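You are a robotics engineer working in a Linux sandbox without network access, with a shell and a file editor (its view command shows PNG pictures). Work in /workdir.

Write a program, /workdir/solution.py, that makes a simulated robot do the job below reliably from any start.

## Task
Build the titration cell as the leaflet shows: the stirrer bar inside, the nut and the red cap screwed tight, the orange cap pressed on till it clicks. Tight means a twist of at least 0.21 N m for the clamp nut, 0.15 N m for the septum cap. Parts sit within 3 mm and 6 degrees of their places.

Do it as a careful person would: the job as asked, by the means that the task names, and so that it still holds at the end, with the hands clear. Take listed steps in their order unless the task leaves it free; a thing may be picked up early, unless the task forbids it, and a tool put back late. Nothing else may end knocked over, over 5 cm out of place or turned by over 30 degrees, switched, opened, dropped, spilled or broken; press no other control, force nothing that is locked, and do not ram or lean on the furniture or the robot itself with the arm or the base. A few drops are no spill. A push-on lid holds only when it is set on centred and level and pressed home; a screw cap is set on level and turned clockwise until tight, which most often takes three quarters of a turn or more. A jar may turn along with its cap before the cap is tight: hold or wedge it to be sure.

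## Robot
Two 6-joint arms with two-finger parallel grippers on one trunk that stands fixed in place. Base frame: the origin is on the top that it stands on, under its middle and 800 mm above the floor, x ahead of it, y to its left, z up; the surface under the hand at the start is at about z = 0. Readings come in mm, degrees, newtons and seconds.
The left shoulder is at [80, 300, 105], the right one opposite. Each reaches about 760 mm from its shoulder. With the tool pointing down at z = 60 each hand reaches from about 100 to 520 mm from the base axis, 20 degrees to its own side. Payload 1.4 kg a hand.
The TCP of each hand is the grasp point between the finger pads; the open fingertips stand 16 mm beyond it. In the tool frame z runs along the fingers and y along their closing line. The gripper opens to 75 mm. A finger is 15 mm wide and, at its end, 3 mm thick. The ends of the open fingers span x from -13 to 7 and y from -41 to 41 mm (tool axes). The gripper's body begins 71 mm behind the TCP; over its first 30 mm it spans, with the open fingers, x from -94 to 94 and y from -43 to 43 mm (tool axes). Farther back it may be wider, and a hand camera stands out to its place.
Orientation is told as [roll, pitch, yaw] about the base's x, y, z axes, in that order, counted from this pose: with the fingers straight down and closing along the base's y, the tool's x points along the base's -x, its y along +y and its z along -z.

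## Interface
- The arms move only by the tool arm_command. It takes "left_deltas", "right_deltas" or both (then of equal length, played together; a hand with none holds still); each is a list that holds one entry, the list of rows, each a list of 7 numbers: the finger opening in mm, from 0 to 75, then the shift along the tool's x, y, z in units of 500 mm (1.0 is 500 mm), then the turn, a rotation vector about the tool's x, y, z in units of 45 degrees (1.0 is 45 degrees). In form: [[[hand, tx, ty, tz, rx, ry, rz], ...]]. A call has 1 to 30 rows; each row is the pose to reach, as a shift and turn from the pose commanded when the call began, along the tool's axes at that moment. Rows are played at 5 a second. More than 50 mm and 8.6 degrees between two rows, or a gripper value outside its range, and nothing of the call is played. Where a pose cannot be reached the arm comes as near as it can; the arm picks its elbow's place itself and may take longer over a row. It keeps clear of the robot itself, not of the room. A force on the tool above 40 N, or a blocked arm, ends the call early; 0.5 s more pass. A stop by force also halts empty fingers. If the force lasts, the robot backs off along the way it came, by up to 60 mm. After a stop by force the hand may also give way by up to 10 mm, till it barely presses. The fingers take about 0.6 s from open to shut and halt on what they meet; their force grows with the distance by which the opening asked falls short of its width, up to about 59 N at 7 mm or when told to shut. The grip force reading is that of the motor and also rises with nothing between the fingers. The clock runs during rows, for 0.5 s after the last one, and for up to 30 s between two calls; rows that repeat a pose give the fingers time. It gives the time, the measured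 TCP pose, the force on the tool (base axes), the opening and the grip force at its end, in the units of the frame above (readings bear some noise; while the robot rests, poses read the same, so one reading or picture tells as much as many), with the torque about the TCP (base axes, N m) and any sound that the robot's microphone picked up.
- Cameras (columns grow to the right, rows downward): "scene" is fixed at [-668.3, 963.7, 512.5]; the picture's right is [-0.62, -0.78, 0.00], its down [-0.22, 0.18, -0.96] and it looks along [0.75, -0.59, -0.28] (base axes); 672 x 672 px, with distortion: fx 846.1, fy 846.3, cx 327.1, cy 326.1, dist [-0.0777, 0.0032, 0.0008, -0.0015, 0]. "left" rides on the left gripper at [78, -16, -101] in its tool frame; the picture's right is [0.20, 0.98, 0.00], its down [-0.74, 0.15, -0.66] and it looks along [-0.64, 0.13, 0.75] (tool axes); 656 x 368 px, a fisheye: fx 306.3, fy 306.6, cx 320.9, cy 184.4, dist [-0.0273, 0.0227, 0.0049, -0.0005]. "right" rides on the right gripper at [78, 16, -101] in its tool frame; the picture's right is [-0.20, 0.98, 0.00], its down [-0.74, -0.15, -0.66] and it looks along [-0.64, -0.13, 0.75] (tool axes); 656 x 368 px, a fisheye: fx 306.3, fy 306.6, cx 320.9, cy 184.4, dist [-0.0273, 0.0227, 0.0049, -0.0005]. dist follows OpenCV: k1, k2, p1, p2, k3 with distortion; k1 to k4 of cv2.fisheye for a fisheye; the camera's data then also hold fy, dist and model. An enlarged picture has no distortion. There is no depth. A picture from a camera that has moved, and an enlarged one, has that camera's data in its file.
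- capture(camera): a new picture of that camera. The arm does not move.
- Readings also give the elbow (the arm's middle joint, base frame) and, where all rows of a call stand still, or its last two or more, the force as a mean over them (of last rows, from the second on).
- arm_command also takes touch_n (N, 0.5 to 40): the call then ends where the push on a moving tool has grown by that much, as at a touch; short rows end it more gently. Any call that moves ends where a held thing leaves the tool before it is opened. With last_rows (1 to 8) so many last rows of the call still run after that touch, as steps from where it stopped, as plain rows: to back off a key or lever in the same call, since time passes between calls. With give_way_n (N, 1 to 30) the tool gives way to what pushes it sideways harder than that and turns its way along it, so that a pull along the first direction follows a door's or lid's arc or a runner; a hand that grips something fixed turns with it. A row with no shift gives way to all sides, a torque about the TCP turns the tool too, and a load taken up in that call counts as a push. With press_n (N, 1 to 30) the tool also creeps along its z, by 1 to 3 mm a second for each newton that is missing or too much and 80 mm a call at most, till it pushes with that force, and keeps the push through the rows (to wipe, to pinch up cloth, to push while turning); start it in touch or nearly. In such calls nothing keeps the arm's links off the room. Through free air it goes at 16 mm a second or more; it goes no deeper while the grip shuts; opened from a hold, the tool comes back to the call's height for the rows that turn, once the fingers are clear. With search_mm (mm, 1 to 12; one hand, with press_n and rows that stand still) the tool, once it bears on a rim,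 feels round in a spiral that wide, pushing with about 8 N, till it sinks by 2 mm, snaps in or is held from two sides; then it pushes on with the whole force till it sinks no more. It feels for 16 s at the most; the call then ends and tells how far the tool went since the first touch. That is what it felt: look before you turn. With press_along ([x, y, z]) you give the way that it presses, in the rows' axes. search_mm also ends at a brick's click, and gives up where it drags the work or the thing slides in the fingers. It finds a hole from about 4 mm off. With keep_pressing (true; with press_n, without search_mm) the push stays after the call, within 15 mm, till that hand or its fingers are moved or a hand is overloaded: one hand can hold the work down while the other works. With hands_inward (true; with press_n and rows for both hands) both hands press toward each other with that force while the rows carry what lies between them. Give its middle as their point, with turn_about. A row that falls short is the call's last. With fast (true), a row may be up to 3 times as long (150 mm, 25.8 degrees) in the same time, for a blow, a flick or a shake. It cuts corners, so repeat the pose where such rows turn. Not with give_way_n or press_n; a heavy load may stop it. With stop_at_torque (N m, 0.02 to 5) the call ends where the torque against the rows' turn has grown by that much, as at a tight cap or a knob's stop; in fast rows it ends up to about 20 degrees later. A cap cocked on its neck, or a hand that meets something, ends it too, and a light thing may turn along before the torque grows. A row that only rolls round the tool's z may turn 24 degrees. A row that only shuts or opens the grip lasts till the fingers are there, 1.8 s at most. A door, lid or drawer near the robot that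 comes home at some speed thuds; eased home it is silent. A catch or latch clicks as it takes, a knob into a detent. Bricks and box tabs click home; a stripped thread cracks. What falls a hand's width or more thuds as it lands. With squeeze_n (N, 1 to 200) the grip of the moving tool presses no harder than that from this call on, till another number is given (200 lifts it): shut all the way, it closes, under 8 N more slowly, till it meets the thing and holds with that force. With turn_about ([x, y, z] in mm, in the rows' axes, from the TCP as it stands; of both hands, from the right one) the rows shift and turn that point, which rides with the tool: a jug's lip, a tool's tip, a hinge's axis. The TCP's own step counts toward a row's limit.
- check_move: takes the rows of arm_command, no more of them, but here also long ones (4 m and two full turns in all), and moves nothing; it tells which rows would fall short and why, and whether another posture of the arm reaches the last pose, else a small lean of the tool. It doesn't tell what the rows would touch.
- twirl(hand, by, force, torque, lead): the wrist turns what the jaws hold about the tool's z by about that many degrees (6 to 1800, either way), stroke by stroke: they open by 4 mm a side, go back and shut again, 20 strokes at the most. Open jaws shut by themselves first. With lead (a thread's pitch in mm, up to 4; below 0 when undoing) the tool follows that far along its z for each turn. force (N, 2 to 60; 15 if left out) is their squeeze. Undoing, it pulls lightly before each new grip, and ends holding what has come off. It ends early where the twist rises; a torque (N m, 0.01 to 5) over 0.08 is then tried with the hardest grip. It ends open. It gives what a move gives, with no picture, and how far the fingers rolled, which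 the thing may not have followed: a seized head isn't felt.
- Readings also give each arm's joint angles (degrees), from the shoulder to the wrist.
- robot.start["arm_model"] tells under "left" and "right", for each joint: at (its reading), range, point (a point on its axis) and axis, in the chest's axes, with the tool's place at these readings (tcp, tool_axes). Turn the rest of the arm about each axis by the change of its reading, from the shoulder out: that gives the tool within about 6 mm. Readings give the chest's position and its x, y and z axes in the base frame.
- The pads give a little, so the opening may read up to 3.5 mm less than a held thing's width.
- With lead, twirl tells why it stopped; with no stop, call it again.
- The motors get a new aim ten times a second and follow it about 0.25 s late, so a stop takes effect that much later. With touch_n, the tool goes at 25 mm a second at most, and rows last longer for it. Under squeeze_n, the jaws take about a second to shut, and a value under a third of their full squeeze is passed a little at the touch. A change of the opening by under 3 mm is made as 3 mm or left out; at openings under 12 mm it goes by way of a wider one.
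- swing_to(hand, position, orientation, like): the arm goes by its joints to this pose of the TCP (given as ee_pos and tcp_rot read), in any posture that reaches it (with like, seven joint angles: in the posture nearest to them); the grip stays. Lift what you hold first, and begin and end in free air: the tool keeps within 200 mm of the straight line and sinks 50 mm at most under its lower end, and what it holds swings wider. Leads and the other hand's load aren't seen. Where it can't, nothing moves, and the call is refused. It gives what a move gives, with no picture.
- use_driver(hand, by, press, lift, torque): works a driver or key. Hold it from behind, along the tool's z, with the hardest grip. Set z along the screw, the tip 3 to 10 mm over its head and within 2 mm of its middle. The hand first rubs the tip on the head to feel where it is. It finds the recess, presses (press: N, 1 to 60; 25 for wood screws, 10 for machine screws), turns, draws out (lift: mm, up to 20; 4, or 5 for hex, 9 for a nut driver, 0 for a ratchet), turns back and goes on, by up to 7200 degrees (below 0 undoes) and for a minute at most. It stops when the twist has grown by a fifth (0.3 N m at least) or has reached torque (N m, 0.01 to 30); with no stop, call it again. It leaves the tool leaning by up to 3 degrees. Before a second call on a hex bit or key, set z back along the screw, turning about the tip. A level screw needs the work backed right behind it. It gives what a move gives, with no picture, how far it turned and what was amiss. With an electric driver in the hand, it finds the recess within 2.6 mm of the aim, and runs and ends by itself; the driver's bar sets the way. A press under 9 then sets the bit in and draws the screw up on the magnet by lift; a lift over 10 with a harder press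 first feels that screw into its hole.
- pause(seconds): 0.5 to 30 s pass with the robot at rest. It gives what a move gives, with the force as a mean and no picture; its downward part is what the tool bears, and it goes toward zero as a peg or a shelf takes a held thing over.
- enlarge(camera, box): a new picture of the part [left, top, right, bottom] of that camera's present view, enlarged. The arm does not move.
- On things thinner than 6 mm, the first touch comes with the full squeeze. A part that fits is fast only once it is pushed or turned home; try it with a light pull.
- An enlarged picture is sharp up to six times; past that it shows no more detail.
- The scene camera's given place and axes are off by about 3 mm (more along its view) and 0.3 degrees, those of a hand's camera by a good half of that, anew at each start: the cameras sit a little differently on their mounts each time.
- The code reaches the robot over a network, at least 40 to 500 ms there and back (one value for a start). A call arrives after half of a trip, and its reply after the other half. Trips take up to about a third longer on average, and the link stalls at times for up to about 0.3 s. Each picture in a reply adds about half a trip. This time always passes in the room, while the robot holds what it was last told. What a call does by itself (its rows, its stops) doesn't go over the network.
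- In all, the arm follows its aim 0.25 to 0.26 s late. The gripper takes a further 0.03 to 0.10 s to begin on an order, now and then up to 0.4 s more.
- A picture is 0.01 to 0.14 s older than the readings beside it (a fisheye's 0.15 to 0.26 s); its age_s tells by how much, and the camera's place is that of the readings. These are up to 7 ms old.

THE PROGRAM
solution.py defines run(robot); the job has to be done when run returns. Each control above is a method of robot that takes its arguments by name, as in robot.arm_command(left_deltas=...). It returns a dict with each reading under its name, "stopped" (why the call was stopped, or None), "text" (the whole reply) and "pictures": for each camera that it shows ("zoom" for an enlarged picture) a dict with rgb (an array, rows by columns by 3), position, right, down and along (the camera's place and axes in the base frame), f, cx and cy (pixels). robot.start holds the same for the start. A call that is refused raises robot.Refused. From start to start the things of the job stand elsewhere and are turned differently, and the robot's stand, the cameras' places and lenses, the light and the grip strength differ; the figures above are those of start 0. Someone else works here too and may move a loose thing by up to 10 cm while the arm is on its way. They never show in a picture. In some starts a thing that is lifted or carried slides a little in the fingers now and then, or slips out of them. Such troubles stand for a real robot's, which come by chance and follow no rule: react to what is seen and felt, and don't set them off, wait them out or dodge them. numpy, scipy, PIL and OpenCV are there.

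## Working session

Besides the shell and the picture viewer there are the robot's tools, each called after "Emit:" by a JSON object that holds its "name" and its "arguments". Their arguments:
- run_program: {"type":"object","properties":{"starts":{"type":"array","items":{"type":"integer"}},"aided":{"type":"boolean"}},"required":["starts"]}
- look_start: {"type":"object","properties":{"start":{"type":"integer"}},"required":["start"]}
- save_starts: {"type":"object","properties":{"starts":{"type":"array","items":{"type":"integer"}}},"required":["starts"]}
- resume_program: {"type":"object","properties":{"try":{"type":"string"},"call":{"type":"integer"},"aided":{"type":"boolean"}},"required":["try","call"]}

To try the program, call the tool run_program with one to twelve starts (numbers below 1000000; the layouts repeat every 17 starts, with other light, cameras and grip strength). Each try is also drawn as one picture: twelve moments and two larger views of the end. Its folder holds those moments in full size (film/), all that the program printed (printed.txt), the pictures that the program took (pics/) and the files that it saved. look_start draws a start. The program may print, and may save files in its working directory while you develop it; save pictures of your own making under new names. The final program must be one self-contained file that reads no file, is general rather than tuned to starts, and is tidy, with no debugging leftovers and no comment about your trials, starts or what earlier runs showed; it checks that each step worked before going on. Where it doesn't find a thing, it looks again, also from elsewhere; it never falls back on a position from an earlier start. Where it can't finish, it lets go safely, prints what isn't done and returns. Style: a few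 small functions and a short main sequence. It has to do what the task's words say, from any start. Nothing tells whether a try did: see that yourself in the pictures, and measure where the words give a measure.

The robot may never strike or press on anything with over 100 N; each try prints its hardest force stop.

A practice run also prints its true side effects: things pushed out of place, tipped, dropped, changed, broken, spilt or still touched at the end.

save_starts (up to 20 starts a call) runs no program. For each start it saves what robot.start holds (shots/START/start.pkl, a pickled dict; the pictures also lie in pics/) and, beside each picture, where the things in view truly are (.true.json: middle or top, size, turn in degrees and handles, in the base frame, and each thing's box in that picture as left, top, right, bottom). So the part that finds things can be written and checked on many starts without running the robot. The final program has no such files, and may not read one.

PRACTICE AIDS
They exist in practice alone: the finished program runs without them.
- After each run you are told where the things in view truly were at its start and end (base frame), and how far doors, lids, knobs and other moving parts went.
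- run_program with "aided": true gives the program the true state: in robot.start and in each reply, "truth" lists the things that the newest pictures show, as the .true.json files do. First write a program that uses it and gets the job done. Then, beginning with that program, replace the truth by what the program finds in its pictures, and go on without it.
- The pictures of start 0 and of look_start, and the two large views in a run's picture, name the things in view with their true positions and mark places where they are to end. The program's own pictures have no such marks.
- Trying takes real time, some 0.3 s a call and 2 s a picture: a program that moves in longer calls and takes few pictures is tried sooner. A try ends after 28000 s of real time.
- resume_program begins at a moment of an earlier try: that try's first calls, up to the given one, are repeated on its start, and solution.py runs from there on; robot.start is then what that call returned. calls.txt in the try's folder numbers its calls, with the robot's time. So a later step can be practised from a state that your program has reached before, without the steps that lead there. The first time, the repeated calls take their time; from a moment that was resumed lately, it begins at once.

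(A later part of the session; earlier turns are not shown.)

```bash
cd /workdir; cat src/00*.py src/10*.py src/20*.py src/30*.py
```

```text
"""Builds the titration cell of the leaflet with two arms and their hand cameras.

Every part is a solid of known shape.  Its pose is measured by fitting the edges of that shape
to camera pictures, and the arms are steered by what the cameras see.  Units: mm, degrees, N.
"""
import itertools

import cv2
import numpy as np
from scipy.spatial import ConvexHull, cKDTree
from scipy.spatial.transform import Rotation

# ---------------------------------------------------------------- poses (4 x 4 matrices)

UP = np.array([0.0, 0.0, 1.0])
FINGERS_DOWN = np.diag([-1.0, 1.0, -1.0])
inv, norm = np.linalg.inv, np.linalg.norm


def unit(v):
    return np.asarray(v, float) / (norm(v, axis=-1, keepdims=True) + 1e-12)


def rot(vector):
    """The rotation matrix of a rotation vector in degrees."""
    return cv2.Rodrigues(np.radians(np.array(vector, float)))[0]


def rotvec(R):
    return np.degrees(Rotation.from_matrix(R[:3, :3]).as_rotvec())


def pose(place=(0, 0, 0), R=np.eye(3)):
    T = np.eye(4)
    T[:3, :3], T[:3, 3] = R, place
    return T


def spin(degrees):
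    return pose(R=rot([0, 0, degrees]))


def carry(T, points):
    """The points as placed by one pose, or by each pose of a stack."""
    if T.ndim > 2:
        return points @ T[:, :3, :3].swapaxes(1, 2) + T[:, None, :3, 3]
    return np.asarray(points, float) @ T[:3, :3].T + T[:3, 3]


def shifted(T, by):
    return pose(by) @ T


def nudged(T, step):
    """T shifted by step[:3] and turned about its own origin by step[3:], in outer axes."""
    return pose(T[:3, 3] + step[:3], rot(step[3:]) @ T[:3, :3])


def gap(A, B):
    """The step that nudges A into B."""
    return np.r_[B[:3, 3] - A[:3, 3], rotvec(B[:3, :3] @ A[:3, :3].T)]


def lever(offset):
    """Turns a step about one point into the same step about a point that much farther on."""
    M = np.eye(6)
    M[:3, 3:] = np.radians(np.cross(offset, np.eye(3)))
    return M


def swing(a, b):
    """The smallest rotation vector that turns direction a into direction b."""
    axis = np.cross(a, b)
    return unit(axis) * np.degrees(np.arctan2(norm(axis), np.dot(a, b)))


def angle(a, b):
    return np.degrees(np.arctan2(norm(np.cross(a, b)), np.dot(a, b)))


def heading(v):
    return np.degrees(np.arctan2(v[1], v[0]))


def wrap(degrees):
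    return (degrees + 180) % 360 - 180


def circle(n):
    a = np.arange(n) * 2 * np.pi / n
    return np.c_[np.cos(a), np.sin(a), np.zeros(n)]


# ---------------------------------------------------------------- solids

class Lathe:
    """A solid turned about an upright axis; its (radius, height) profile runs up the outside."""

    def __init__(self, profile, at=(0, 0), clear=False, smooth=()):
        self.profile, self.at, self.clear = np.array(profile, float), np.r_[at, 0.0], clear
        run = unit(np.diff(self.profile, axis=0))
        self.outward = np.c_[run[:, 1], -run[:, 0]]
        self.corners = [i for i, (r, _) in enumerate(self.profile) if r > 0 and i not in smooth]

    def edges(self, eye, step):
        """Points, tangents and outward directions of the rims and outlines seen from the eye."""
        found = []
        for i in self.corners:
            r, z = self.profile[i]
            ring = circle(max(10, int(2 * np.pi * r / step)))
            out = unit(self.outward[max(i - 1, 0):i + 1].sum(0))
            found.append((ring * r + UP * z + self.at, np.cross(UP, ring), ring * out[0] + UP * out[1]))
        e = eye - self.at
        for (r0, z0), (r1, z1) in zip(self.profile, self.profile[1:]):
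            if z1 - z0 < max(1.5, 0.7 * step):
                continue
            cosine = (r0 + (r1 - r0) * (e[2] - z0) / (z1 - z0)) / (np.hypot(e[0], e[1]) + 1e-9)
            n = max(1, int((z1 - z0) / step))
            for side in (-1, 1) if abs(cosine) < 1 else ():
                a = np.arctan2(e[1], e[0]) + side * np.arccos(cosine)
                out = np.array([np.cos(a), np.sin(a), 0])
                along = out * (r1 - r0) + UP * (z1 - z0)
                points = self.at + out * r0 + UP * z0 + np.outer((np.arange(n) + 0.5) / n, along)
                found.append((points, np.tile(unit(along), (n, 1)), np.tile(out, (n, 1))))
        return found

    def skin(self, step):
        rings = [ends for a, b in zip(self.profile, self.profile[1:])
                 for ends in np.linspace(a, b, int(norm(b - a) / step) + 2)]
        return np.vstack([circle(int(2 * np.pi * r / step) + 3) * r + UP * z for r, z in rings]) + self.at

    def hides(self, eye, points):
        if self.clear:
            return np.zeros(len(points), bool)
        e, d = eye - self.at, (points - eye)[:, None]
        (r0, z0), (r1, z1) = self.profile[:-1].T, self.profile[1:].T
        rise = np.where(abs(z1 - z0) < 1e-3, 1e-3, z1 - z0)
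        ra, rb = r0 + (r1 - r0) * (e[2] - z0) / rise, (r1 - r0) * d[..., 2] / rise
        a = d[..., 0] ** 2 + d[..., 1] ** 2 - rb ** 2 + 1e-12
        b = e[0] * d[..., 0] + e[1] * d[..., 1] - ra * rb
        square = b ** 2 - a * (e[0] ** 2 + e[1] ** 2 - ra ** 2)
        hit = np.zeros(len(points), bool)
        for side in (-1, 1):
            t = (-b + side * np.sqrt(abs(square))) / a
            share = (e[2] + t * d[..., 2] - z0) / rise
            hit |= ((square > 0) & (t > 0) & (t < 1) & (share >= 0) & (share <= 1)).any(1)
        return hit


class Block:
    """The convex hull of some corners."""

    def __init__(self, corners):
        hull = ConvexHull(corners)
        self.planes = np.unique(hull.equations.round(4), axis=0)
        self.facets = hull.points[hull.simplices]
        normals, seams = hull.equations[:, :3], []
        for i, k in np.argwhere(hull.neighbors > np.arange(len(normals))[:, None]):
            a, b = np.delete(self.facets[i], k, axis=0)
            n, m, count = normals[i], normals[hull.neighbors[i, k]], int(norm(b - a) + 0.5)
            if n @ m < 0.9999:
                seams += [(a + (b - a) * (j + 0.5) / count, unit(b - a), n, m) for j in range(count)]
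        self.seams = np.array(seams).swapaxes(0, 1)

    def edges(self, eye, step):
        points, along, n, m = self.seams[:, ::max(1, int(step))]
        facing = np.sign([((eye - points) * n).sum(1), ((eye - points) * m).sum(1)]).sum(0)
        seen = (facing == 0) | ((facing > 0) & ((n * m).sum(1) < 0.6))
        return [(points[seen], along[seen], unit(n + m)[seen])]

    def skin(self, step):
        found = []
        for a, b, c in self.facets:
            n = int(max(norm(b - a), norm(c - b), norm(a - c)) / step) + 1
            i, j = np.triu_indices(n + 1)
            found.append(a + np.outer(j - i, b - a) / n + np.outer(i, c - a) / n)
        return np.vstack(found)

    def hides(self, eye, points):
        start = self.planes[:, :3] @ eye + self.planes[:, 3] + 0.15
        slope = (points - eye) @ self.planes[:, :3].T + 1e-9
        t = -start / slope
        enter, leave = np.where(slope < 0, t, 0).max(1), np.where(slope > 0, t, 1).min(1)
        return np.maximum(enter, 0) < np.minimum(leave, 1)


def box(low, high, rounding=0):
    corners = np.array(list(itertools.product(*zip(np.add(low, rounding), np.subtract(high, rounding)))))
    bulge = unit([d for d in itertools.product(range(3), repeat=3) if any(d)]) * rounding
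    return Block(np.vstack([c + bulge * np.sign(c - corners.mean(0)) for c in corners]))


def skin(solids, step):
    """Points on the surface of some solids, about a step apart."""
    points = np.vstack([solid.skin(step) for solid in solids])
    return points[np.unique(np.floor(points / (0.8 * step)), axis=0, return_index=True)[1]]


def hidden(eye, points, bodies):
    """Which points the bodies, given as (solids, pose), hide from the eye."""
    mask = np.zeros(len(points), bool)
    for solids, T in bodies:
        back = inv(T)
        e, p = carry(back, eye), carry(back, points)
        for solid in solids:
            mask[~mask] = solid.hides(e, p[~mask])
    return mask



# ---------------------------------------------------------------- the parts and the hands

class Part:
    """A thing on the bench.  Its origin is under its foot, with z along its axis.

    mark: colour, height and radius of a face by which it can be spotted.
    grip: its width where it is held, and the point of that axis to which the fingertips reach down.
    seat: the part that takes it, its place there, and how far it slides in.
    """

    def __init__(self, solids, mark, grip=None, seat=None, round=True, foot=0):
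        self.solids, self.round, self.foot = solids, round, foot
        self.colour, self.mark_height, self.mark_radius = mark
        self.width, self.tips = grip or (None, None)
        self.host, self.seat, self.travel = seat or (None, None, None)
        coarse = skin(solids, 8)
        self.height, self.size = coarse[:, 2].max(), norm(np.ptp(coarse, axis=0)) / 2
        self.middle = (coarse.min(0) + coarse.max(0)) / 2
        self.cloud, self.hull = skin(solids, 2 if self.size < 200 else 8), coarse[ConvexHull(coarse).vertices]


def port(at, top, outer, bore):
    """A socket on the lid: a tube with a broken outer edge and a funnel into its bore."""
    return Lathe([(outer, 20.4), (outer, top - 0.5), (outer - 0.5, top), (bore + 1.2, top),
                  (bore, top - 1.2), (bore, top - 12)], at, smooth=[5])


def rim(radius, height, at):
    return Lathe([(radius, height + 0.1), (radius, height)], at, smooth=[1])


def lid_solids():
    ear = circle(32) * 15 + [0, 66, 0]
    plate = [circle(64) * 48.7 + UP * 6.3, circle(64) * 49 + UP * 20.4, ear + UP * 6.3, ear + UP * 20.4]
    return [Block(np.vstack(plate)), Lathe([(0, 0), (49, 0), (49, 15)], smooth=[2]), rim(4.35, 20.4, (0, 66)),
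            port((0, 0), 38.4, 15, 10.3), port((0, -31), 46.4, 8, 4.1),
            port((-22, 20), 32.4, 9.4, 6.2), port((22, 20), 32.4, 9.4, 6.2)]


def stand_solids():
    return [box((-70, -68.3, 0), (70, 87.7, 41), 4.3), Lathe([(46, 41), (46, 49), (0, 49)]),
            Lathe([(42.25, 65), (42.25, 112), (38.75, 112)], clear=True, smooth=[0]),
            Lathe([(8, 41), (8, 112), (4, 112), (4, 133), (3, 134), (0, 134)], (0, 66))]


def turned(*profile):
    return Lathe([(0, profile[0][1]), *profile, (0, profile[-1][1])])


def glass(*profile):
    return Lathe(profile, clear=True)


PARTS = {
    "stand": Part(stand_solids(), ("white", 41, 70), round=False),
    "lid": Part(lid_solids(), ("white", 20, 49), (16, (0, -31, 29)), ("stand", (0, 0, 105.7), 22), round=False),
    "electrode holder": Part([box((-78.5, -22, 0), (78.5, 22, 50), 2)], ("pale blue", 50, 22), round=False),
    "stopper holder": Part([box((-68.5, -22, 0), (68.5, 22, 21), 2)], ("pale blue", 21, 22), round=False),
    "leaflet": Part([Block([(x, y + d, z) for x in (-210, 210) for y, z in ((-96, 0), (90, 265)) for d in (0, 2)]),
                     box((-210, -90, 0), (210, 96, 1))], ("white", 130, 140), round=False),
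    "stirrer bar": Part([turned((2, 0), (4, 2), (4, 28), (2, 30))], ("white", 20, 5), (8, (0, 0, 17)),
                        ("stand", (4, 0, 64), 48)),
    "clamp nut": Part([turned((8.7, 0), (8.7, 5), (14, 5), (14, 17), (4.4, 17))], ("brass", 15, 14), (28, (0, 0, 5)),
                      ("lid", (0, 66, 20.4), 8)),
    "septum": Part([turned((3.9, 0), (3.9, 6.5), (7.5, 6.5), (7.5, 16))], ("grey", 14, 7.5), (15, (0, 0, 8)),
                   ("lid", (0, -31, 39.9), 6.5)),
    "red cap": Part([turned((12.5, 0), (12.5, 21), (3.5, 21))], ("red", 17, 12.5), (25, (0, 0, 7)),
                    ("lid", (0, -31, 37), 19)),
    "yellow stopper": Part([turned((6, 0), (6, 14), (9, 14), (9, 30.5), (7.5, 32))], ("yellow", 27, 9), (18, (0, 0, 20)),
                           ("lid", (22, 20, 18.4), 14)),
    "blue electrode": Part([glass((6, 0), (6, 76.5)),
                            turned((8.5, 76.5), (8.5, 107), (6.5, 109), (4.35, 109), (4.35, 118))],
                           ("blue", 95, 9), (17, (0, 0, 92)), ("lid", (-22, 20, -44.1), 76.5), foot=6),
    "green electrode": Part([glass((8, 0), (10, 2), (10, 72)),
                             turned((13, 72), (13, 98), (7, 98), (5.2, 96.2))],
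                            ("green", 88, 13), (26, (0, 0, 86)), ("lid", (0, 0, -33.6), 72)),
    "drying tube": Part([glass((5, 0), (5, 13), (9.5, 13), (9.5, 63)), turned((7.5, 15), (7.5, 50))],
                        ("tan", 35, 8), (19, (0, 0, 42)), ("green electrode", (0, 0, 85), 13), foot=37),
    "orange cap": Part([turned((12.5, 0), (12.5, 14), (10.5, 16))], ("orange", 13, 12.5), (25, (0, 0, 4)),
                       ("drying tube", (0, 0, 51), 12)),
}


def finger(sign):
    def hull(*sections):
        return Block([(x, sign * y, z) for z, back, thick in sections for x in (back, 7) for y in (0, thick)])
    return [hull((15.5, -4, 3), (-13, -35, 7), (-28, -55, 13)), hull((-28, -55, 13), (-40, -90, 18), (-70, -95, 25))]


SIDES = {"left": 1, "right": -1}
FINGERS = {sign: finger(sign) for sign in (-1, 1)}
PALMS = {side: [box((-94, -43, -80), (7, 43, -55)), Lathe([(30, -170), (30, -80)], (-44, 0)),
                box((76, -18 * sign - 12, -124), (100, -18 * sign + 12, -103))] for side, sign in SIDES.items()}
PAD, PAD_END = np.array([-1.0, 0, 8]), np.array([1.0, 0, 12])
FIXTURES = skin([Lathe([(48, 0), (48, 45), (28, 45), (28, 120)])]
                + [Lathe([(48, 0), (48, 150), (0, 150)], (60, 300 * sign)) for sign in SIDES.values()], 6)cat: 'src/00*.py': No such file or directory
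```

```bash
cd /workdir; cat src/40*.py src/50*.py src/55*.py
```

```text
# ---------------------------------------------------------------- pictures and edge fitting

class View:
    """One picture with its camera, and the bodies that may stand in the way."""

    def __init__(self, picture, camera=None):
        axes = np.c_[picture["right"], picture["down"], picture["along"]]
        self.T = pose(picture["position"], Rotation.from_matrix(axes).as_matrix())
        self.lens, self.rgb, self.camera, self.screens = picture, picture["rgb"], camera, []
        self.size = np.array(self.rgb.shape[1::-1])
        self.smooth = cv2.GaussianBlur(self.rgb.astype(np.float32), (0, 0), 0.9)

    @property
    def eye(self):
        return self.T[:3, 3]

    def project(self, points):
        p = (np.asarray(points) - self.eye) @ self.T[:3, :3]
        xy, k = p[..., :2] / np.maximum(p[..., 2:], 1e-3), self.lens.get("dist")
        if self.lens.get("model") == "fisheye":
            t = np.arctan2(norm(p[..., :2], axis=-1, keepdims=True), p[..., 2:])
            xy = unit(p[..., :2]) * t * np.polyval([*k[3::-1], 1], np.minimum(t, 1.5) ** 2)
        elif k is not None:
            x, y, r2 = xy[..., 0], xy[..., 1], np.minimum((xy ** 2).sum(-1), 2.5)
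            scale = 1 + k[0] * r2 + k[1] * r2 ** 2 + k[4] * r2 ** 3
            xy = np.stack([x * scale + 2 * k[2] * x * y + k[3] * (r2 + 2 * x * x),
                           y * scale + 2 * k[3] * x * y + k[2] * (r2 + 2 * y * y)], -1)
        f = self.lens["f"]
        return xy * [f, self.lens.get("fy", f)] + [self.lens["cx"] - 0.5, self.lens["cy"] - 0.5]

    def slopes(self, points):
        """Pixels per mm for shifts of the points along x, y and z, as (n, 3, 2)."""
        return (self.project(points[:, None] + 0.1 * np.eye(3)) - self.project(points)[:, None]) * 10

    def scale(self, point):
        """Pixels per mm across the line of sight at a point."""
        return np.sqrt(np.linalg.svd(self.slopes(np.array([point]))[0])[1].prod()) + 1e-6

    def inside(self, uv, margin=3):
        return ((uv > margin) & (uv < self.size - margin)).all(-1)

    def outline(self, solids, T, step):
        """The edges of a body that show in this picture: points, pixels, normals in the picture."""
        eye = carry(inv(T), self.eye)
        points, along, out = (np.vstack(x) for x in zip(*(e for s in solids for e in s.edges(eye, step))))
        probes, points = carry(T, points + 0.2 * out), carry(T, points)
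        uv = self.project(points)
        keep = self.inside(uv)
        keep[keep] = ~hidden(self.eye, probes[keep], [(solids, T)] + self.screens)
        tangent = unit(self.project(points[keep] + 0.1 * along[keep] @ T[:3, :3].T) - uv[keep])
        return points[keep], uv[keep], tangent[:, ::-1] * [1, -1]

    def crossings(self, uv, normals, reach):
        """Where edges of the picture cross each normal, and how clear they are (0 to 1)."""
        s = np.arange(-reach - 2, reach + 3)
        sideways = normals[:, ::-1] * [1, -1]
        line = uv[:, None] + normals[:, None] * s[:, None]
        profile = sum(cv2.remap(self.smooth, (line + sideways[:, None] * k).astype(np.float32), None,
                                cv2.INTER_LINEAR, borderMode=cv2.BORDER_REPLICATE)
                      for k in (-3, -1.5, 0, 1.5, 3)) / 5
        g = norm(profile[:, 2:] - profile[:, :-2], axis=2)
        before, here, after = g[:, :-2], g[:, 1:-1], g[:, 2:]
        peak = (here > before) & (here >= after)
        offsets = s[2:-2] + np.where(peak, 0.5 * (after - before) / (2 * here - before - after + 1e-9), 0)
        grain = self.grain * np.sqrt((profile[:, 2:-2].mean(2) + 30) / 110)
        return offsets, peak * here ** 3 / (here ** 3 + grain ** 3)

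    @property
    def grain(self):
        """The contrast above which an edge stands out from the picture's noise."""
        if not hasattr(self, "_grain"):
            steps = norm(self.smooth[::3, 2::3][:, :self.size[0] // 3 - 1]
                         - self.smooth[::3, ::3][:, :self.size[0] // 3 - 1], axis=2)
            self._grain = max(2.5, 2.5 * np.percentile(steps, 40))
        return self._grain


def edge_equations(view, solids, T, blur):
    """Normal equations for the nudge that lays a body's edges on the picture's."""
    scale = view.scale(T[:3, 3])
    points, uv, normals = view.outline(solids, T, max(1.0, 4 / scale))
    if len(points) < 6:
        return np.zeros((6, 6)), np.zeros(6), 0, 0
    sigma = max(blur * scale, 0.9)
    offsets, clear = view.crossings(uv, normals, int(3 * sigma) + 1)
    pull = clear * np.exp(-0.5 * (offsets / sigma) ** 2)
    total = pull.sum(1)
    miss, weight = (pull * offsets).sum(1) / (total + 1e-9), total / (total + 0.25)
    along = np.einsum("nij,nj->ni", view.slopes(points), normals)
    J = np.c_[along, np.radians(np.cross(points - T[:3, 3], along))]
    weight = weight / (2 * sigma) ** 2
    return J.T @ (J * weight[:, None]), J.T @ (weight * miss), pull.max(1).sum(), len(points)


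def fit(view, solids, T, expected, doubt):
    """Refine a pose against a prior.  Returns it, its information, the share and number of edges."""
    prior = inv(doubt)
    for blur in np.repeat((1.5, 1, 0.7, 0.5, 0.35, 0.25, 0.15), 2):
        H, b, found, count = edge_equations(view, solids, T, blur)
        T = nudged(T, np.linalg.solve(H + prior, b + prior @ gap(T, expected)))
    return T, H, found / max(count, 1), count


def edge_maps(view, shrink, bins=8):
    """How clearly an edge of each direction passes near each pixel of the shrunken picture."""
    small = cv2.resize(np.sqrt(view.smooth + 8) * 16, None, fx=shrink, fy=shrink, interpolation=cv2.INTER_AREA)
    gx, gy = cv2.Sobel(small, -1, 1, 0, scale=0.25), cv2.Sobel(small, -1, 0, 1, scale=0.25)
    xx, xy, yy = (gx * gx).sum(2), (gx * gy).sum(2), (gy * gy).sum(2)
    power, direction = np.hypot(xx - yy, 2 * xy), np.arctan2(2 * xy, xx - yy)
    clear = power / (power + (2.5 * np.sqrt(np.median(power)) + 6) ** 2)
    maps = [clear * np.exp(4 * (np.cos(direction - 2 * np.pi * k / bins) - 1)) for k in range(bins)]
    maps = [cv2.GaussianBlur(m.astype(np.float32), (0, 0), 0.9) for m in maps]
    return [m - 0.6 * cv2.blur(m, (11, 11)) for m in maps]


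def seek(view, solids, guesses, reach, cell):
    """Slide each guess across the line of sight by up to `reach`; the poses that match best."""
    scale = view.scale(guesses[0][:3, 3])
    shrink = min(1.0, 1 / (cell * scale))
    n = int(reach * scale * shrink) + 1
    maps = [np.pad(m, n) for m in edge_maps(view, shrink)]
    found = []
    for T in guesses:
        points, uv, normals = view.outline(solids, T, 2 / (scale * shrink))
        if len(points) < 10:
            continue
        bins = np.round(np.arctan2(normals[:, 1], normals[:, 0]) * len(maps) / np.pi).astype(int) % len(maps)
        cells = np.unique(np.c_[((uv + 0.5) * shrink).astype(int), bins], axis=0)
        score = sum(maps[k][v:v + 2 * n + 1, u:u + 2 * n + 1] for u, v, k in cells
                    if v + 2 * n < maps[0].shape[0] and u + 2 * n < maps[0].shape[1]) / (len(cells) + 10)
        for v, u in np.argwhere(score == cv2.dilate(score, np.ones((5, 5)))):
            found.append((score[v, u], T, points.mean(0), np.array([u - n, v - n]) / shrink))
    found.sort(key=lambda f: -f[0])
    return [shifted(T, np.linalg.pinv(view.slopes(centre[None])[0].T) @ pixels)
            for _, T, centre, pixels in found[:3]]


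# ---------------------------------------------------------------- arm kinematics

STIFFNESS = np.array([80, 80, 80, 10, 10, 10])  # N m per radian


def tool_pose(reply, side):
    R = Rotation.from_euler("xyz", reply[side + "_tcp_rot"], degrees=True).as_matrix()
    return pose(reply[side + "_ee_pos"], R @ FINGERS_DOWN)


def leaning(place, bearing, lean):
    """A tool pose with a level closing line whose fingers point down and by `lean` to `bearing`."""
    return pose(place, rot([0, 0, bearing]) @ rot([0, -lean, 0]) @ FINGERS_DOWN)


class Linkage:
    """One arm: a turret, three parallel pitch joints, a side swing and a roll."""

    def __init__(self, start, side):
        model, used = start["arm_model"][side], [0, 1, 3, 4, 5, 6]
        self.at, self.range = np.array(model["at"])[used], np.array(model["range"])[used]
        self.points = np.array(model["point"])[used] + start["chest position"]
        self.axes = unit(np.array(model["axis"])[used])
        tool = Rotation.from_matrix(np.transpose(model["tool_axes"])).as_matrix()
        self.tool = pose(np.add(model["tcp"], start["chest position"]), tool)
        self.wrist = self.points[5] + self.axes[5] * ((self.points[4] - self.points[5]) @ self.axes[5])
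        self.crank = carry(inv(self.tool), self.wrist)
        self.base, self.shoulder = self.points[0], self.points[1]
        self.lengths = norm(np.diff(np.vstack([self.points[1:4], self.wrist]), axis=0), axis=1)
        self.signs = np.sign([self.axes[0][2], 1, 1, 1, self.axes[4] @ unit(self.wrist - self.base),
                              -self.axes[5] @ tool[:, 2]])
        self.zero = self.at - self.signs * self._angles(self.tool[None])[0][0]

    def _angles(self, T):
        x, z = T[:, :3, 0], T[:, :3, 2]
        wrist = T[:, :3, :3] @ self.crank + T[:, :3, 3]
        out = unit((wrist - self.base) * [1, 1, 0])
        side = np.cross(UP, out)
        down = unit(z - side * (z * side).sum(1, keepdims=True))
        knuckle = wrist - down * self.lengths[2]
        shoulder = self.base * [1, 1, 0] + UP * self.shoulder[2] + out * norm((self.shoulder - self.base)[:2])
        ahead, high = ((knuckle - shoulder) * out).sum(1), (knuckle - shoulder)[:, 2]
        span, (a, b) = np.hypot(ahead, high), self.lengths[:2]
        upper = np.arctan2(ahead, high) - np.arccos(np.clip((a * a + span ** 2 - b * b) / (2 * a * span), -1, 1))
        bend = np.arccos(np.clip((span ** 2 - a * a - b * b) / (2 * a * b), -1, 1))
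        pitch = np.pi - np.arctan2((down * out).sum(1), -down[:, 2])
        back = np.cross(side, down)
        roll = np.arctan2((np.cross(back, x) * -z).sum(1), (back * x).sum(1))
        q = np.c_[np.arctan2(out[:, 1], out[:, 0]), upper, bend, pitch - upper - bend,
                  np.arcsin((z * side).sum(1)), roll]
        elbow = shoulder + a * (out * np.sin(upper)[:, None] + UP * np.cos(upper)[:, None])
        return np.degrees(q), np.stack([shoulder, elbow, knuckle, wrist], 1)

    def solve(self, T, offsets=0):
        """For a stack of tool poses: joint angles, the least room to a joint's end, the arm's bends."""
        q, bends = self._angles(np.reshape(T, (-1, 4, 4)))
        room = q[:, 2] - 12
        q = self.zero + self.signs * q - offsets
        return q, np.minimum(room, np.minimum(q - self.range[:, 0], self.range[:, 1] - q).min(1)), bends

    def forward(self, q):
        """The tool pose at these joint angles, with a point on each joint's axis and that axis."""
        T, points, axes = np.eye(4), [], []
        for point, axis, turn in zip(self.points, self.axes, q - self.at):
            points.append(carry(T, point))
            axes.append(T[:3, :3] @ axis)
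            T = T @ pose(point, rot(axis * turn)) @ pose(-point)
        return T @ self.tool, np.array(points), np.array(axes)


    def raised(self, turret, roll):
        """The joint angles that hold the hand high and near, turned outward and rolled as given."""
        sign = np.sign(self.base[1])
        return self.zero + self.signs * [sign * turret, -20, 82, 89, 0, sign * roll]

    def straining(self, T, point, force):
        """The pose to command so that the soft joints, held at pose T, exert a force at a point."""
        q = self.solve(T)[0][0]
        plain, points, axes = self.forward(q)
        torques = np.cross(axes, (point - points) / 1000) @ force
        return self.forward(q + np.degrees(torques / STIFFNESS))[0] @ inv(plain) @ T


# ---------------------------------------------------------------- what is where

FLAWS = np.r_[1.5, 2, 2, 3, 2, 2, [0.7] * 4, 2, 2, 3]  # joint offsets, sag, shift of the base
DRIFT = np.r_[[0.7] * 3, [0.2] * 3]                    # what else changes from posture to posture
SEEN = 0.3                                             # share of edges that counts as a sighting


def spread(mm, degrees):
    return np.diag(np.square(np.r_[np.broadcast_to(mm, 3), np.broadcast_to(degrees, 3)]))


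class World:
    """A Kalman filter over the arms' flaws, the cameras' mounts and the poses of the things.

    Each thing and camera is kept relative to its parent: the bench (None), a hand or a thing.
    """

    def __init__(self, start):
        self.links = {side: Linkage(start, side) for side in SIDES}
        self.flaws = {side: np.zeros(len(FLAWS) + 6) for side in SIDES}
        self.read = {side: tool_pose(start, side) for side in SIDES}
        self.opening = {side: start[side + "_opening"] for side in SIDES}
        self.parent, self.local, self.slot, size = {}, {}, {}, 0
        for name in [*SIDES, *(side + " camera" for side in SIDES), *PARTS]:
            self.slot[name] = slice(size, size + (len(FLAWS) + 6 if name in SIDES else 6))
            size = self.slot[name].stop
        self.P = np.zeros((size, size))
        for side, sign in SIDES.items():
            self.P[self.slot[side], self.slot[side]] = np.diag(np.r_[FLAWS, DRIFT] ** 2)
            mount = inv(self.read[side]) @ View(start["pictures"][side]).T
            self.put(side + " camera", pose((77.7, -16.1 * sign, -101), mount[:3, :3]), spread(1, 0.25), side)

    @property
    def things(self):
        return [name for name in PARTS if name in self.local]

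    def put(self, name, local, doubt, parent=None):
        slot = self.slot[name]
        self.parent[name], self.local[name] = parent, local
        self.P[slot], self.P[:, slot] = 0, 0
        self.P[slot, slot] = doubt

    def loosen(self, name, doubt):
        self.P[self.slot[name], self.slot[name]] += doubt

    def true_tool(self, side, read):
        """Where a hand truly is at a reading, and how that depends on the arm's flaws."""
        link, flaws = self.links[side], self.flaws[side]
        q = link.solve(read)[0][0]
        plain, points, axes = link.forward(q)
        load = np.cross(UP, carry(plain, [-30, 0, -100]) - points)
        bend = np.c_[np.eye(6), np.diag((load * axes).sum(1) / 300)[:, 1:5]]
        T, points, axes = link.forward(q + bend @ flaws[:10])
        T = nudged(shifted(T @ inv(plain) @ read, flaws[10:13]), flaws[13:])
        joints = np.c_[np.radians(np.cross(axes, T[:3, 3] - points)), axes].T
        return T, np.c_[joints @ bend, np.eye(6)[:, :3], np.eye(6)]

    def reading_for(self, side, T):
        read = T
        for _ in range(4):
            read = read @ inv(self.true_tool(side, read)[0]) @ T
        return read

    def locate(self, name):
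        """A pose, and how errors of the state nudge it."""
        J = np.zeros((6, len(self.P)))
        if name is None:
            return np.eye(4), J
        if name in SIDES:
            T, J[:, self.slot[name]] = self.true_tool(name, self.read[name])
            return T, J
        base, J = self.locate(self.parent[name])
        T = base @ self.local[name]
        J = lever(T[:3, 3] - base[:3, 3]) @ J
        J[:, self.slot[name]] += np.kron(np.eye(2), base[:3, :3])
        return T, J

    def __getitem__(self, name):
        return self.locate(name)[0]

    def against(self, name, other):
        """A pose, and how errors of the state nudge it as seen from another."""
        (T, J), (base, K) = self.locate(name), self.locate(other)
        return T, J - lever(T[:3, 3] - base[:3, 3]) @ K

    def hand_over(self, name, parent):
        """From now on the thing moves with another parent."""
        (T, J), base, F = self.against(name, parent), self[parent], np.eye(len(self.P))
        F[self.slot[name]] = np.kron(np.eye(2), base[:3, :3].T) @ J
        self.parent[name], self.local[name], self.P = parent, inv(base) @ T, F @ self.P @ F.T

    def moved(self, side, read, opening):
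        step = gap(self.read[side], read)
        kept = np.exp(-norm(step[:3]) / 400 - norm(step[3:]) / 80)
        drift = slice(self.slot[side].stop - 6, self.slot[side].stop)
        self.flaws[side][-6:] *= kept
        self.P[drift] *= kept
        self.P[:, drift] *= kept
        self.P[drift, drift] += np.diag(DRIFT ** 2) * (1 - kept ** 2)
        self.read[side], self.opening[side] = read, opening

    def learn(self, J, doubt, step, H):
        """Take in a fit that moved a pose by `step`, from a prior `doubt`, with information H."""
        gain = self.P @ J.T
        change = gain @ np.linalg.solve(doubt, step)
        self.P = self.P - gain @ np.linalg.solve(np.eye(6) + H @ doubt, H) @ gain.T
        self.P = (self.P + self.P.T) / 2
        for side in SIDES:
            self.flaws[side] += change[self.slot[side]]
        for name in self.local:
            self.local[name] = nudged(self.local[name], change[self.slot[name]])

    def hand_bodies(self, side):
        T = self[side]
        return [(PALMS[side][:2], T)] + [(FINGERS[sign], T @ pose([0, sign * self.opening[side] / 2, 0]))
                                         for sign in FINGERS]

    def screens(self, eye, target, radius, without=None):
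        """The bodies near the line from the eye to a ball around a target."""
        found, ray = [], target - eye
        for name in self.things:
            T = self[name]
            middle = carry(T, PARTS[name].middle)
            share = np.clip((middle - eye) @ ray / (ray @ ray), 0, 1)
            if name != without and norm(eye + share * ray - middle) < PARTS[name].size + share * radius + 5:
                found.append((PARTS[name].solids, T))
        return found + [body for side in SIDES for body in self.hand_bodies(side)]

    def match(self, view, name, guesses=None):
        """Fit a thing to a picture.  Returns the share of its edges found, and what `learn` takes."""
        part, (T, J) = PARTS[name], self.against(name, view.camera)
        view.T, middle = self[view.camera], carry(T, part.middle)
        view.screens = self.screens(view.eye, middle, part.size, name)
        ray = middle - view.eye
        bias = spread(0.12, 6 / part.size)
        bias[:3, :3] += np.outer(ray, ray) * (0.15 / part.size) ** 2
        doubt = J @ self.P @ J.T
        across = np.eye(3) - np.outer(unit(ray), unit(ray))
        reach = 3 * np.sqrt(np.linalg.eigvalsh(across @ doubt[:3, :3] @ across)[-1])
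        doubt = doubt + lever(T[:3, 3] - middle) @ bias @ lever(T[:3, 3] - middle).T
        starts = [T] if reach < 2.5 else seek(view, part.solids, guesses or [T], min(reach, 60) + 2, part.size / 40 + 0.3)
        best = (0, None)
        for start in starts:
            fitted, H, share, count = fit(view, part.solids, start, T, doubt)
            step = gap(T, fitted)
            share *= count / (count + 10) / max(1, step @ np.linalg.solve(doubt, step) / 25)
            if share > best[0]:
                best = (share, (J, doubt, step, H))
        return best

    def measure(self, view, name):
        share, lesson = self.match(view, name)
        if share > SEEN:
            self.learn(*lesson)
        return share > SEEN
```

```bash
cd /workdir; cat src/60*.py src/70*.py
```

```text
# ---------------------------------------------------------------- planning

LEANS = np.array([-70, -60, -45, -25, -12, 0, 8, 16, 22, 28, 34, 40, 46, 52, 60, 70, 80])
BEARINGS = np.arange(0, 360, 10)
FINGER_CLOUDS = {sign: np.vstack([p[p[:, 2] > -12] for p in [skin(solids, 3)]]
                                 + [p[p[:, 2] <= -12] for p in [skin(solids, 10)]])
                 for sign, solids in FINGERS.items()}
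PALM_CLOUDS = {side: skin(solids, 14) for side, solids in PALMS.items()}
AIR = 12    # by how much the fingers open wider than a part
HOVER = 12 # how high a part is held over the one that takes it before it goes down
ROUTE_LIFTS = [(0, 0), (0, 25), (25, 0), (15, 15), (30, 30), (45, 45), (30, 90), (90, 30), (90, 90)]
SIGHT = unit([-0.42, 0, 1])  # a line of sight that passes in front of the fingertips


class Stuck(Exception):
    """A step cannot be done."""


def other(side):
    return "left" if side == "right" else "right"


def hand_cloud(side, opening):
    return np.vstack([FINGER_CLOUDS[sign] + [0, sign * opening / 2, 0] for sign in FINGERS] + [PALM_CLOUDS[side]])


def arm_cloud(bends):
    """Points around the links beyond the shoulder, for a stack of postures."""
    spine = np.concatenate([np.linspace(bends[:, i], bends[:, i + 1], n, axis=1)[:, skip:]
                            for i, n, skip in ((0, 9, 5), (1, 9, 1), (2, 3, 1))], 1)
    return (spine[:, :, None] + 38 * np.vstack([np.eye(3), -np.eye(3)])).reshape(len(bends), -1, 3)


def robot_cloud(world, side, tools):
    tools = np.reshape(tools, (-1, 4, 4))
    return np.vstack([*carry(tools, hand_cloud(side, 50)), *arm_cloud(world.links[side].solve(tools)[2])])


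class Room:
    """The obstacles around the hands: the bench, the robot's columns and the things not in a hand."""

    def __init__(self, world, without=(), extra=()):
        self.world = world
        clouds = [carry(world[name], PARTS[name].cloud) for name in world.things
                  if name not in without and world.parent[name] not in SIDES]
        self.tree = cKDTree(np.vstack([FIXTURES, *clouds, *extra]))

    def distance(self, points, limit):
        near = self.tree.query(points, distance_upper_bound=limit + 10)[0]
        return np.minimum(near, points[..., 2] + 2)

    def clearance(self, side, tools, cloud, limit):
        """The free gap around a hand and its arm; it counts for less away from the fingertips."""
        allowance = np.clip((-8 - cloud[:, 2]) / 8, 0, 7)
        hand = (self.distance(carry(tools, cloud), limit) - allowance).min(1)
        arm = self.distance(arm_cloud(self.world.links[side].solve(tools)[2]), limit + 15).min(1) - 15
        return np.minimum(np.minimum(hand, arm), limit)

    def rate(self, side, tools, opening, rise=(0, 0, 0), wanted=6):
        """How well a hand gets into each of the poses along `rise`: 1 is at ease, 0 not at all."""
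        score, cloud = np.ones(len(tools)), hand_cloud(side, opening)
        stations = [pose(np.multiply(rise, share)) for share in ((0, 1, 0.25, 0.55) if np.any(rise) else (0,))]
        for station in stations:
            room = self.world.links[side].solve(station @ tools, self.world.flaws[side][:6])[1]
            score = np.minimum(score, (room - 3) / 9)
        for station in stations:
            on = score > 0
            if on.any():
                gaps = self.clearance(side, station @ tools[on], cloud, wanted)
                score[on] = np.minimum(score[on], (gaps / wanted - 0.3) / 0.7)
        return np.maximum(score, 0)


def grasp(part, lean, bearing, pad=PAD):
    """A tool pose in the part's frame with the part's axis running through the middle of the pads."""
    down = np.array([np.sin(np.radians(lean)), 0, np.cos(np.radians(lean))])
    below = max((corner - pad) @ down for corner in ([7, 0, 15.5], [-4, 0, 15.5]))
    return leaning(part.tips + UP * below, bearing, lean) @ pose(-pad)


def upright(T):
    return T[2, 2] > 0.8


def levelled(part, T):
    """The pose of a round part spun about its axis so that its y is level."""
    if not part.round:
        return T
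    y = unit(np.cross(UP, T[:3, 2])) if T[2, 2] < 0.99 else unit(np.cross(T[:3, 2], [1, 0, 0]))
    return pose(T[:3, 3], np.c_[np.cross(y, T[:3, 2]), y, T[:3, 2]])


def rate_grasps(room, part, T, height, pad=PAD):
    """Scores for taking or leaving a part at a pose, by side, lean and bearing."""
    tools = T @ np.array([grasp(part, lean, bearing, pad) for lean in LEANS for bearing in BEARINGS])
    ease = 1 - 0.004 * abs(LEANS[:, None] - 18)
    return np.array([room.rate(side, tools, part.width + AIR, UP * height).reshape(len(LEANS), -1) * ease
                     for side in SIDES])


def middle_best(scores):
    """The best bearing, and of equally good ones the one with the best neighbours."""
    around = sum(0.05 / k * (np.roll(scores, k) + np.roll(scores, -k)) for k in range(1, 9))
    return np.argmax(scores + around * (scores > 0))


def common_grasp(part, pick, place):
    """The best grasp for both ends of a move: its score, side, lean and bearing."""
    if part.round:
        place = place.max(2, keepdims=True)
    both = np.minimum(pick, place) + 0.05 * pick * place
    s, k, _ = np.unravel_index(both.argmax(), both.shape)
    b = middle_best(pick[s, k]) if part.round else both[s, k].argmax()
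    return both.max(), list(SIDES)[s], LEANS[k], BEARINGS[b]


def seat_pose(world, name):
    part, host = PARTS[name], world[PARTS[name].host]
    if name == "stirrer bar":  # let go aslant, so that it lies down under the electrodes
        return pose(host[:3, 3] + part.seat, rot([0, -20, 0]))
    return host @ pose(part.seat)


def lift_of(name, T):
    """How far a part has to rise to be free of the bench or of its holder."""
    return 40 + (50 - T[2, 3] if upright(T) and PARTS[name].foot and T[2, 3] > 3 else 0)


def free_spots(room, part, sides):
    """Bare places on the bench that suit the given hands, the handiest first."""
    spots = np.array([(x, y, 12) for x in range(140, 461, 20) for y in range(-440, 441, 20)], float)
    free = room.tree.query(spots)[0] - max(norm(part.hull[:, :2], axis=1).max(), 15)
    cost = sum(abs(norm(spots[:, :2] - (60, 300 * SIDES[side]), axis=1) - 300) ** 2 / 100 for side in sides)
    cost = np.where(free > 25, cost + 4 * np.maximum(80 - free, 0), np.inf)
    for _ in range(2):
        spot = spots[cost.argmin()]
        if np.isfinite(cost.min()):
            yield spot * [1, 1, 0]
        cost[norm(spots - spot, axis=1) < 90] = np.inf


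def plan_move(world, name):
    """How to take a part: the side, the grasp in its frame and, if its seat cannot be reached
    with any grasp that gets at it, a place on the bench where it can be taken anew."""
    part, T = PARTS[name], levelled(PARTS[name], world[name])
    room = Room(world, without=[name])
    pad = PAD if upright(T) else PAD_END
    own = [] if part.round else [carry(T, part.cloud)]
    pick = rate_grasps(Room(world, [name], own), part, T, lift_of(name, T), pad)
    seat = levelled(part, seat_pose(world, name))
    own = [] if part.round else [carry(seat, part.cloud)]
    place = rate_grasps(Room(world, [name], own), part, seat, max(part.travel + HOVER, 30), pad)
    best, stopover = common_grasp(part, pick, place), None
    for rest in stopovers(room, part, T, pick, place) if best[0] < 0.35 else ():
        there = rate_grasps(Room(world, [name], [] if part.round else [carry(rest, part.cloud)]), part, rest, 40, pad)
        first = common_grasp(part, pick, there)
        score = 0.7 * min(first[0], common_grasp(part, there, place)[0])
        if score > best[0]:
            best, stopover = (score, *first[1:]), rest
        if best[0] > 0.4:
            break
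    if best[0] <= 0:
        raise Stuck(f"no way to bring the {name} to its place")
    return best[1], inv(world[name]) @ T @ grasp(part, *best[2:], pad), stopover


def stopovers(room, part, T, pick, place):
    """Resting poses on the bench to try between a part's place and its seat."""
    sides = [list(SIDES)[scores.max((1, 2)).argmax()] for scores in (pick, place)]
    for spot in free_spots(room, part, sides):
        for turn in (0,) if part.round else (0, 90, 45, 135):
            yield pose(spot) @ spin(turn)
        for turn in () if upright(T) else (0, 90, 180, 270):
            yield pose(spot) @ spin(turn - heading(T[:3, 2])) @ pose(UP * T[2, 3], T[:3, :3])


def route(world, side, goal, load=()):
    """A row of readings that takes a hand to a pose, high and clear of everything."""
    link, others = world.links[side], robot_cloud(world, other(side), world[other(side)])
    room, cloud = Room(world, extra=[others]), np.vstack([hand_cloud(side, world.opening[side])[::4], *load])
    ends = link.solve(np.array([world.read[side], world.reading_for(side, goal)]))[0]
    truly = world[side] @ inv(world.read[side]), goal @ inv(world.reading_for(side, goal))

    def raised(q, by):
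        return np.r_[q[0], link.raised(0, 0)[1:5], q[5]] if by > 50 else q - [0, by, 0, 0, 0, 0]

    def walk(up, down):
        stops = [ends[0], raised(ends[0], up), raised(ends[1], down), ends[1]]
        steps = [np.linspace(a, b, int(np.max(abs(b - a) * [1, 1, 1, 0.7, 0.7, 0.5]) / 4) + 2)[1:]
                 for a, b in zip(stops, stops[1:]) if norm(b - a) > 0]
        reads = np.array([link.forward(q)[0] for q in np.vstack([ends[0], *steps])])
        tools = np.where(np.arange(len(reads))[:, None, None] < len(reads) / 2, *truly) @ reads
        gaps = room.clearance(side, tools, cloud, 35)
        moves = np.diff(tools[:, :3, 3], axis=0)
        low = carry(tools[1:], cloud)[..., 2].min(1) < 140
        cost = norm(moves, axis=1).sum() + 4 * norm(moves[low, :2], axis=1).sum() + 3 * (35 - gaps).sum()
        return cost + 1e4 * np.maximum(min(10, gaps[0] - 1, gaps[-1] - 1) - gaps.min(), 0), reads

    return min((walk(*lifts) for lifts in ROUTE_LIFTS), key=lambda way: way[0])[1]


def viewpoint(world, side, targets, distance, keep_off=(), unlike=(), without=None):
    """A pose from which a hand's camera sees the target points, from another side than given eyes."""
    middle, camera = np.mean(targets, 0), world.local[side + " camera"][:3, 3]
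    tools = np.array([leaning((0, 0, 0), b, lean) for lean in (0, 12, 24, 36, 48) for b in range(0, 360, 15)] * 3)
    rays = tools[:, :3, :3] @ SIGHT
    eyes = middle - rays * distance * np.repeat([1, 1.25, 1.6], len(tools) // 3)[:, None]
    tools[:, :3, 3] = eyes - tools[:, :3, :3] @ camera
    score = Room(world, extra=keep_off).rate(side, tools, 75, wanted=45)
    score *= np.exp(-((rays[:, 2] + 0.65) / 0.5) ** 2) * (distance / norm(eyes - middle, axis=1))
    for eye in unlike:
        score *= np.clip(norm(np.cross(rays, unit(middle - eye)), axis=1) + 0.1, 0, 0.95)
    for i in np.flatnonzero(score):
        screens = world.screens(eyes[i], middle, 30, without)[:-6]
        score[i] *= 1.05 - hidden(eyes[i], np.array(targets), screens).mean()
        for cloud in keep_off:
            offsets = cloud - eyes[i]
            score[i] *= np.clip(norm(np.cross(offsets, rays[i]), axis=1)[offsets @ rays[i] < distance - 40]
                                .min(initial=50) / 25, 0.1, 1)
    return tools[score.argmax()] if score.max() > 0 else None


# ---------------------------------------------------------------- moving and looking

def line(A, B, mm=25, degrees=6):
    step = gap(A, B)
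    count = int(max(norm(step[:3]) / mm, norm(step[3:]) / degrees)) + 1
    return [nudged(A, step * (k + 1) / count) for k in range(count)]


class Rig:
    """The robot, steered in the frame in which its cameras see the things."""

    def __init__(self, robot):
        self.robot, self.reply, self.world = robot, robot.start, World(robot.start)
        self.aim, self.grip = dict(self.world.read), {side: 75 for side in SIDES}
        self.lenses = {side: View(robot.start["pictures"][side]) for side in SIDES}

    def play(self, side, poses, rest=0, **options):
        """Command a hand through poses, given as readings.  True if it was not stopped."""
        poses = [T for A, B in zip([self.aim[side], *poses], poses) for T in line(A, B, 30, 7)]
        poses += (poses or [self.aim[side]])[-1:] * rest
        for k in range(0, len(poses), 30):
            R, steps = self.aim[side][:3, :3], [gap(self.aim[side], T) for T in poses[k:k + 30]]
            rows = [[self.grip[side], *(d[:3] @ R / 500).tolist(), *(d[3:] @ R / 45).tolist()] for d in steps]
            self.reply = self.robot.arm_command(**{side + "_deltas": [rows]}, **options)
            self.aim[side] = poses[k:k + 30][-1]
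            for hand in SIDES:
                self.world.moved(hand, tool_pose(self.reply, hand), self.reply[hand + "_opening"])
            if self.reply["stopped"] or "out of reach" in self.reply["text"]:
                self.aim[side] = self.world.read[side]
                return False
        return True

    def fingers(self, side, opening, **options):
        self.grip[side] = opening
        self.play(side, [], rest=4, **options)
        return self.world.opening[side]

    def shift(self, side, by, mm=10):
        return self.play(side, line(self.aim[side], shifted(self.aim[side], by), mm), rest=1)

    def settle(self, side, goal, tolerance=0.6, point=PAD, tries=5):
        """Bring a hand through free air to a true pose, till one point of it is within tolerance."""
        wanted = self.world.reading_for(side, goal)
        for k in range(tries):
            self.aim[side] = read = self.world.read[side]
            error = gap(read, wanted)
            if norm(carry(read, point) - carry(wanted, point)) < tolerance and norm(error[3:]) < 1.5 * tolerance:
                break
            if not self.play(side, line(read, nudged(read, error * (0.8 if k else 1)), 10, 3), rest=2):
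                return False
        return True

    def load(self, side):
        return [name for name in self.world.things if self.world.parent[name] == side]

    def travel(self, side, goal):
        load = [carry(self.world.local[name], PARTS[name].cloud[::12]) for name in self.load(side)]
        reads = route(self.world, side, goal, load)
        self.aim[side] = reads[0]
        return self.play(side, reads[1:], rest=2)

    def park(self, side, turret=45, roll=0):
        link = self.world.links[side]
        read = link.forward(link.raised(turret, roll))[0]
        if norm(gap(self.world.read[side], read)) > 15:
            self.travel(side, self.world.true_tool(side, read)[0])

    def picture(self, side, points=None):
        """What a hand's camera sees, enlarged around some points if given."""
        lens = self.lenses[side]
        lens.T = self.world[side + " camera"]
        uv = np.zeros((0, 2)) if points is None else lens.project(points)
        uv = uv[lens.inside(uv, -20)]
        if len(uv):
            half = np.clip(np.ptp(uv, axis=0).max() / 2 + 10, 55, 180)
            middle = np.clip((uv.min(0) + uv.max(0)) / 2, half, lens.size - half)
            frame = np.r_[middle - half, middle + half].astype(int).tolist()
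            picture = self.robot.enlarge(camera=side, box=frame)["pictures"]["zoom"]
        else:
            picture = self.robot.capture(camera=side)["pictures"][side]
        view = View(picture, side + " camera")
        view.T = lens.T
        return view

    def look(self, side, names, points=None):
        """Measure things in a new picture; returns those that were seen."""
        if points is None:
            points = np.vstack([carry(self.world[name], PARTS[name].hull) for name in names])
        view = self.picture(side, points)
        return [name for name in names if self.world.measure(view, name)]
```

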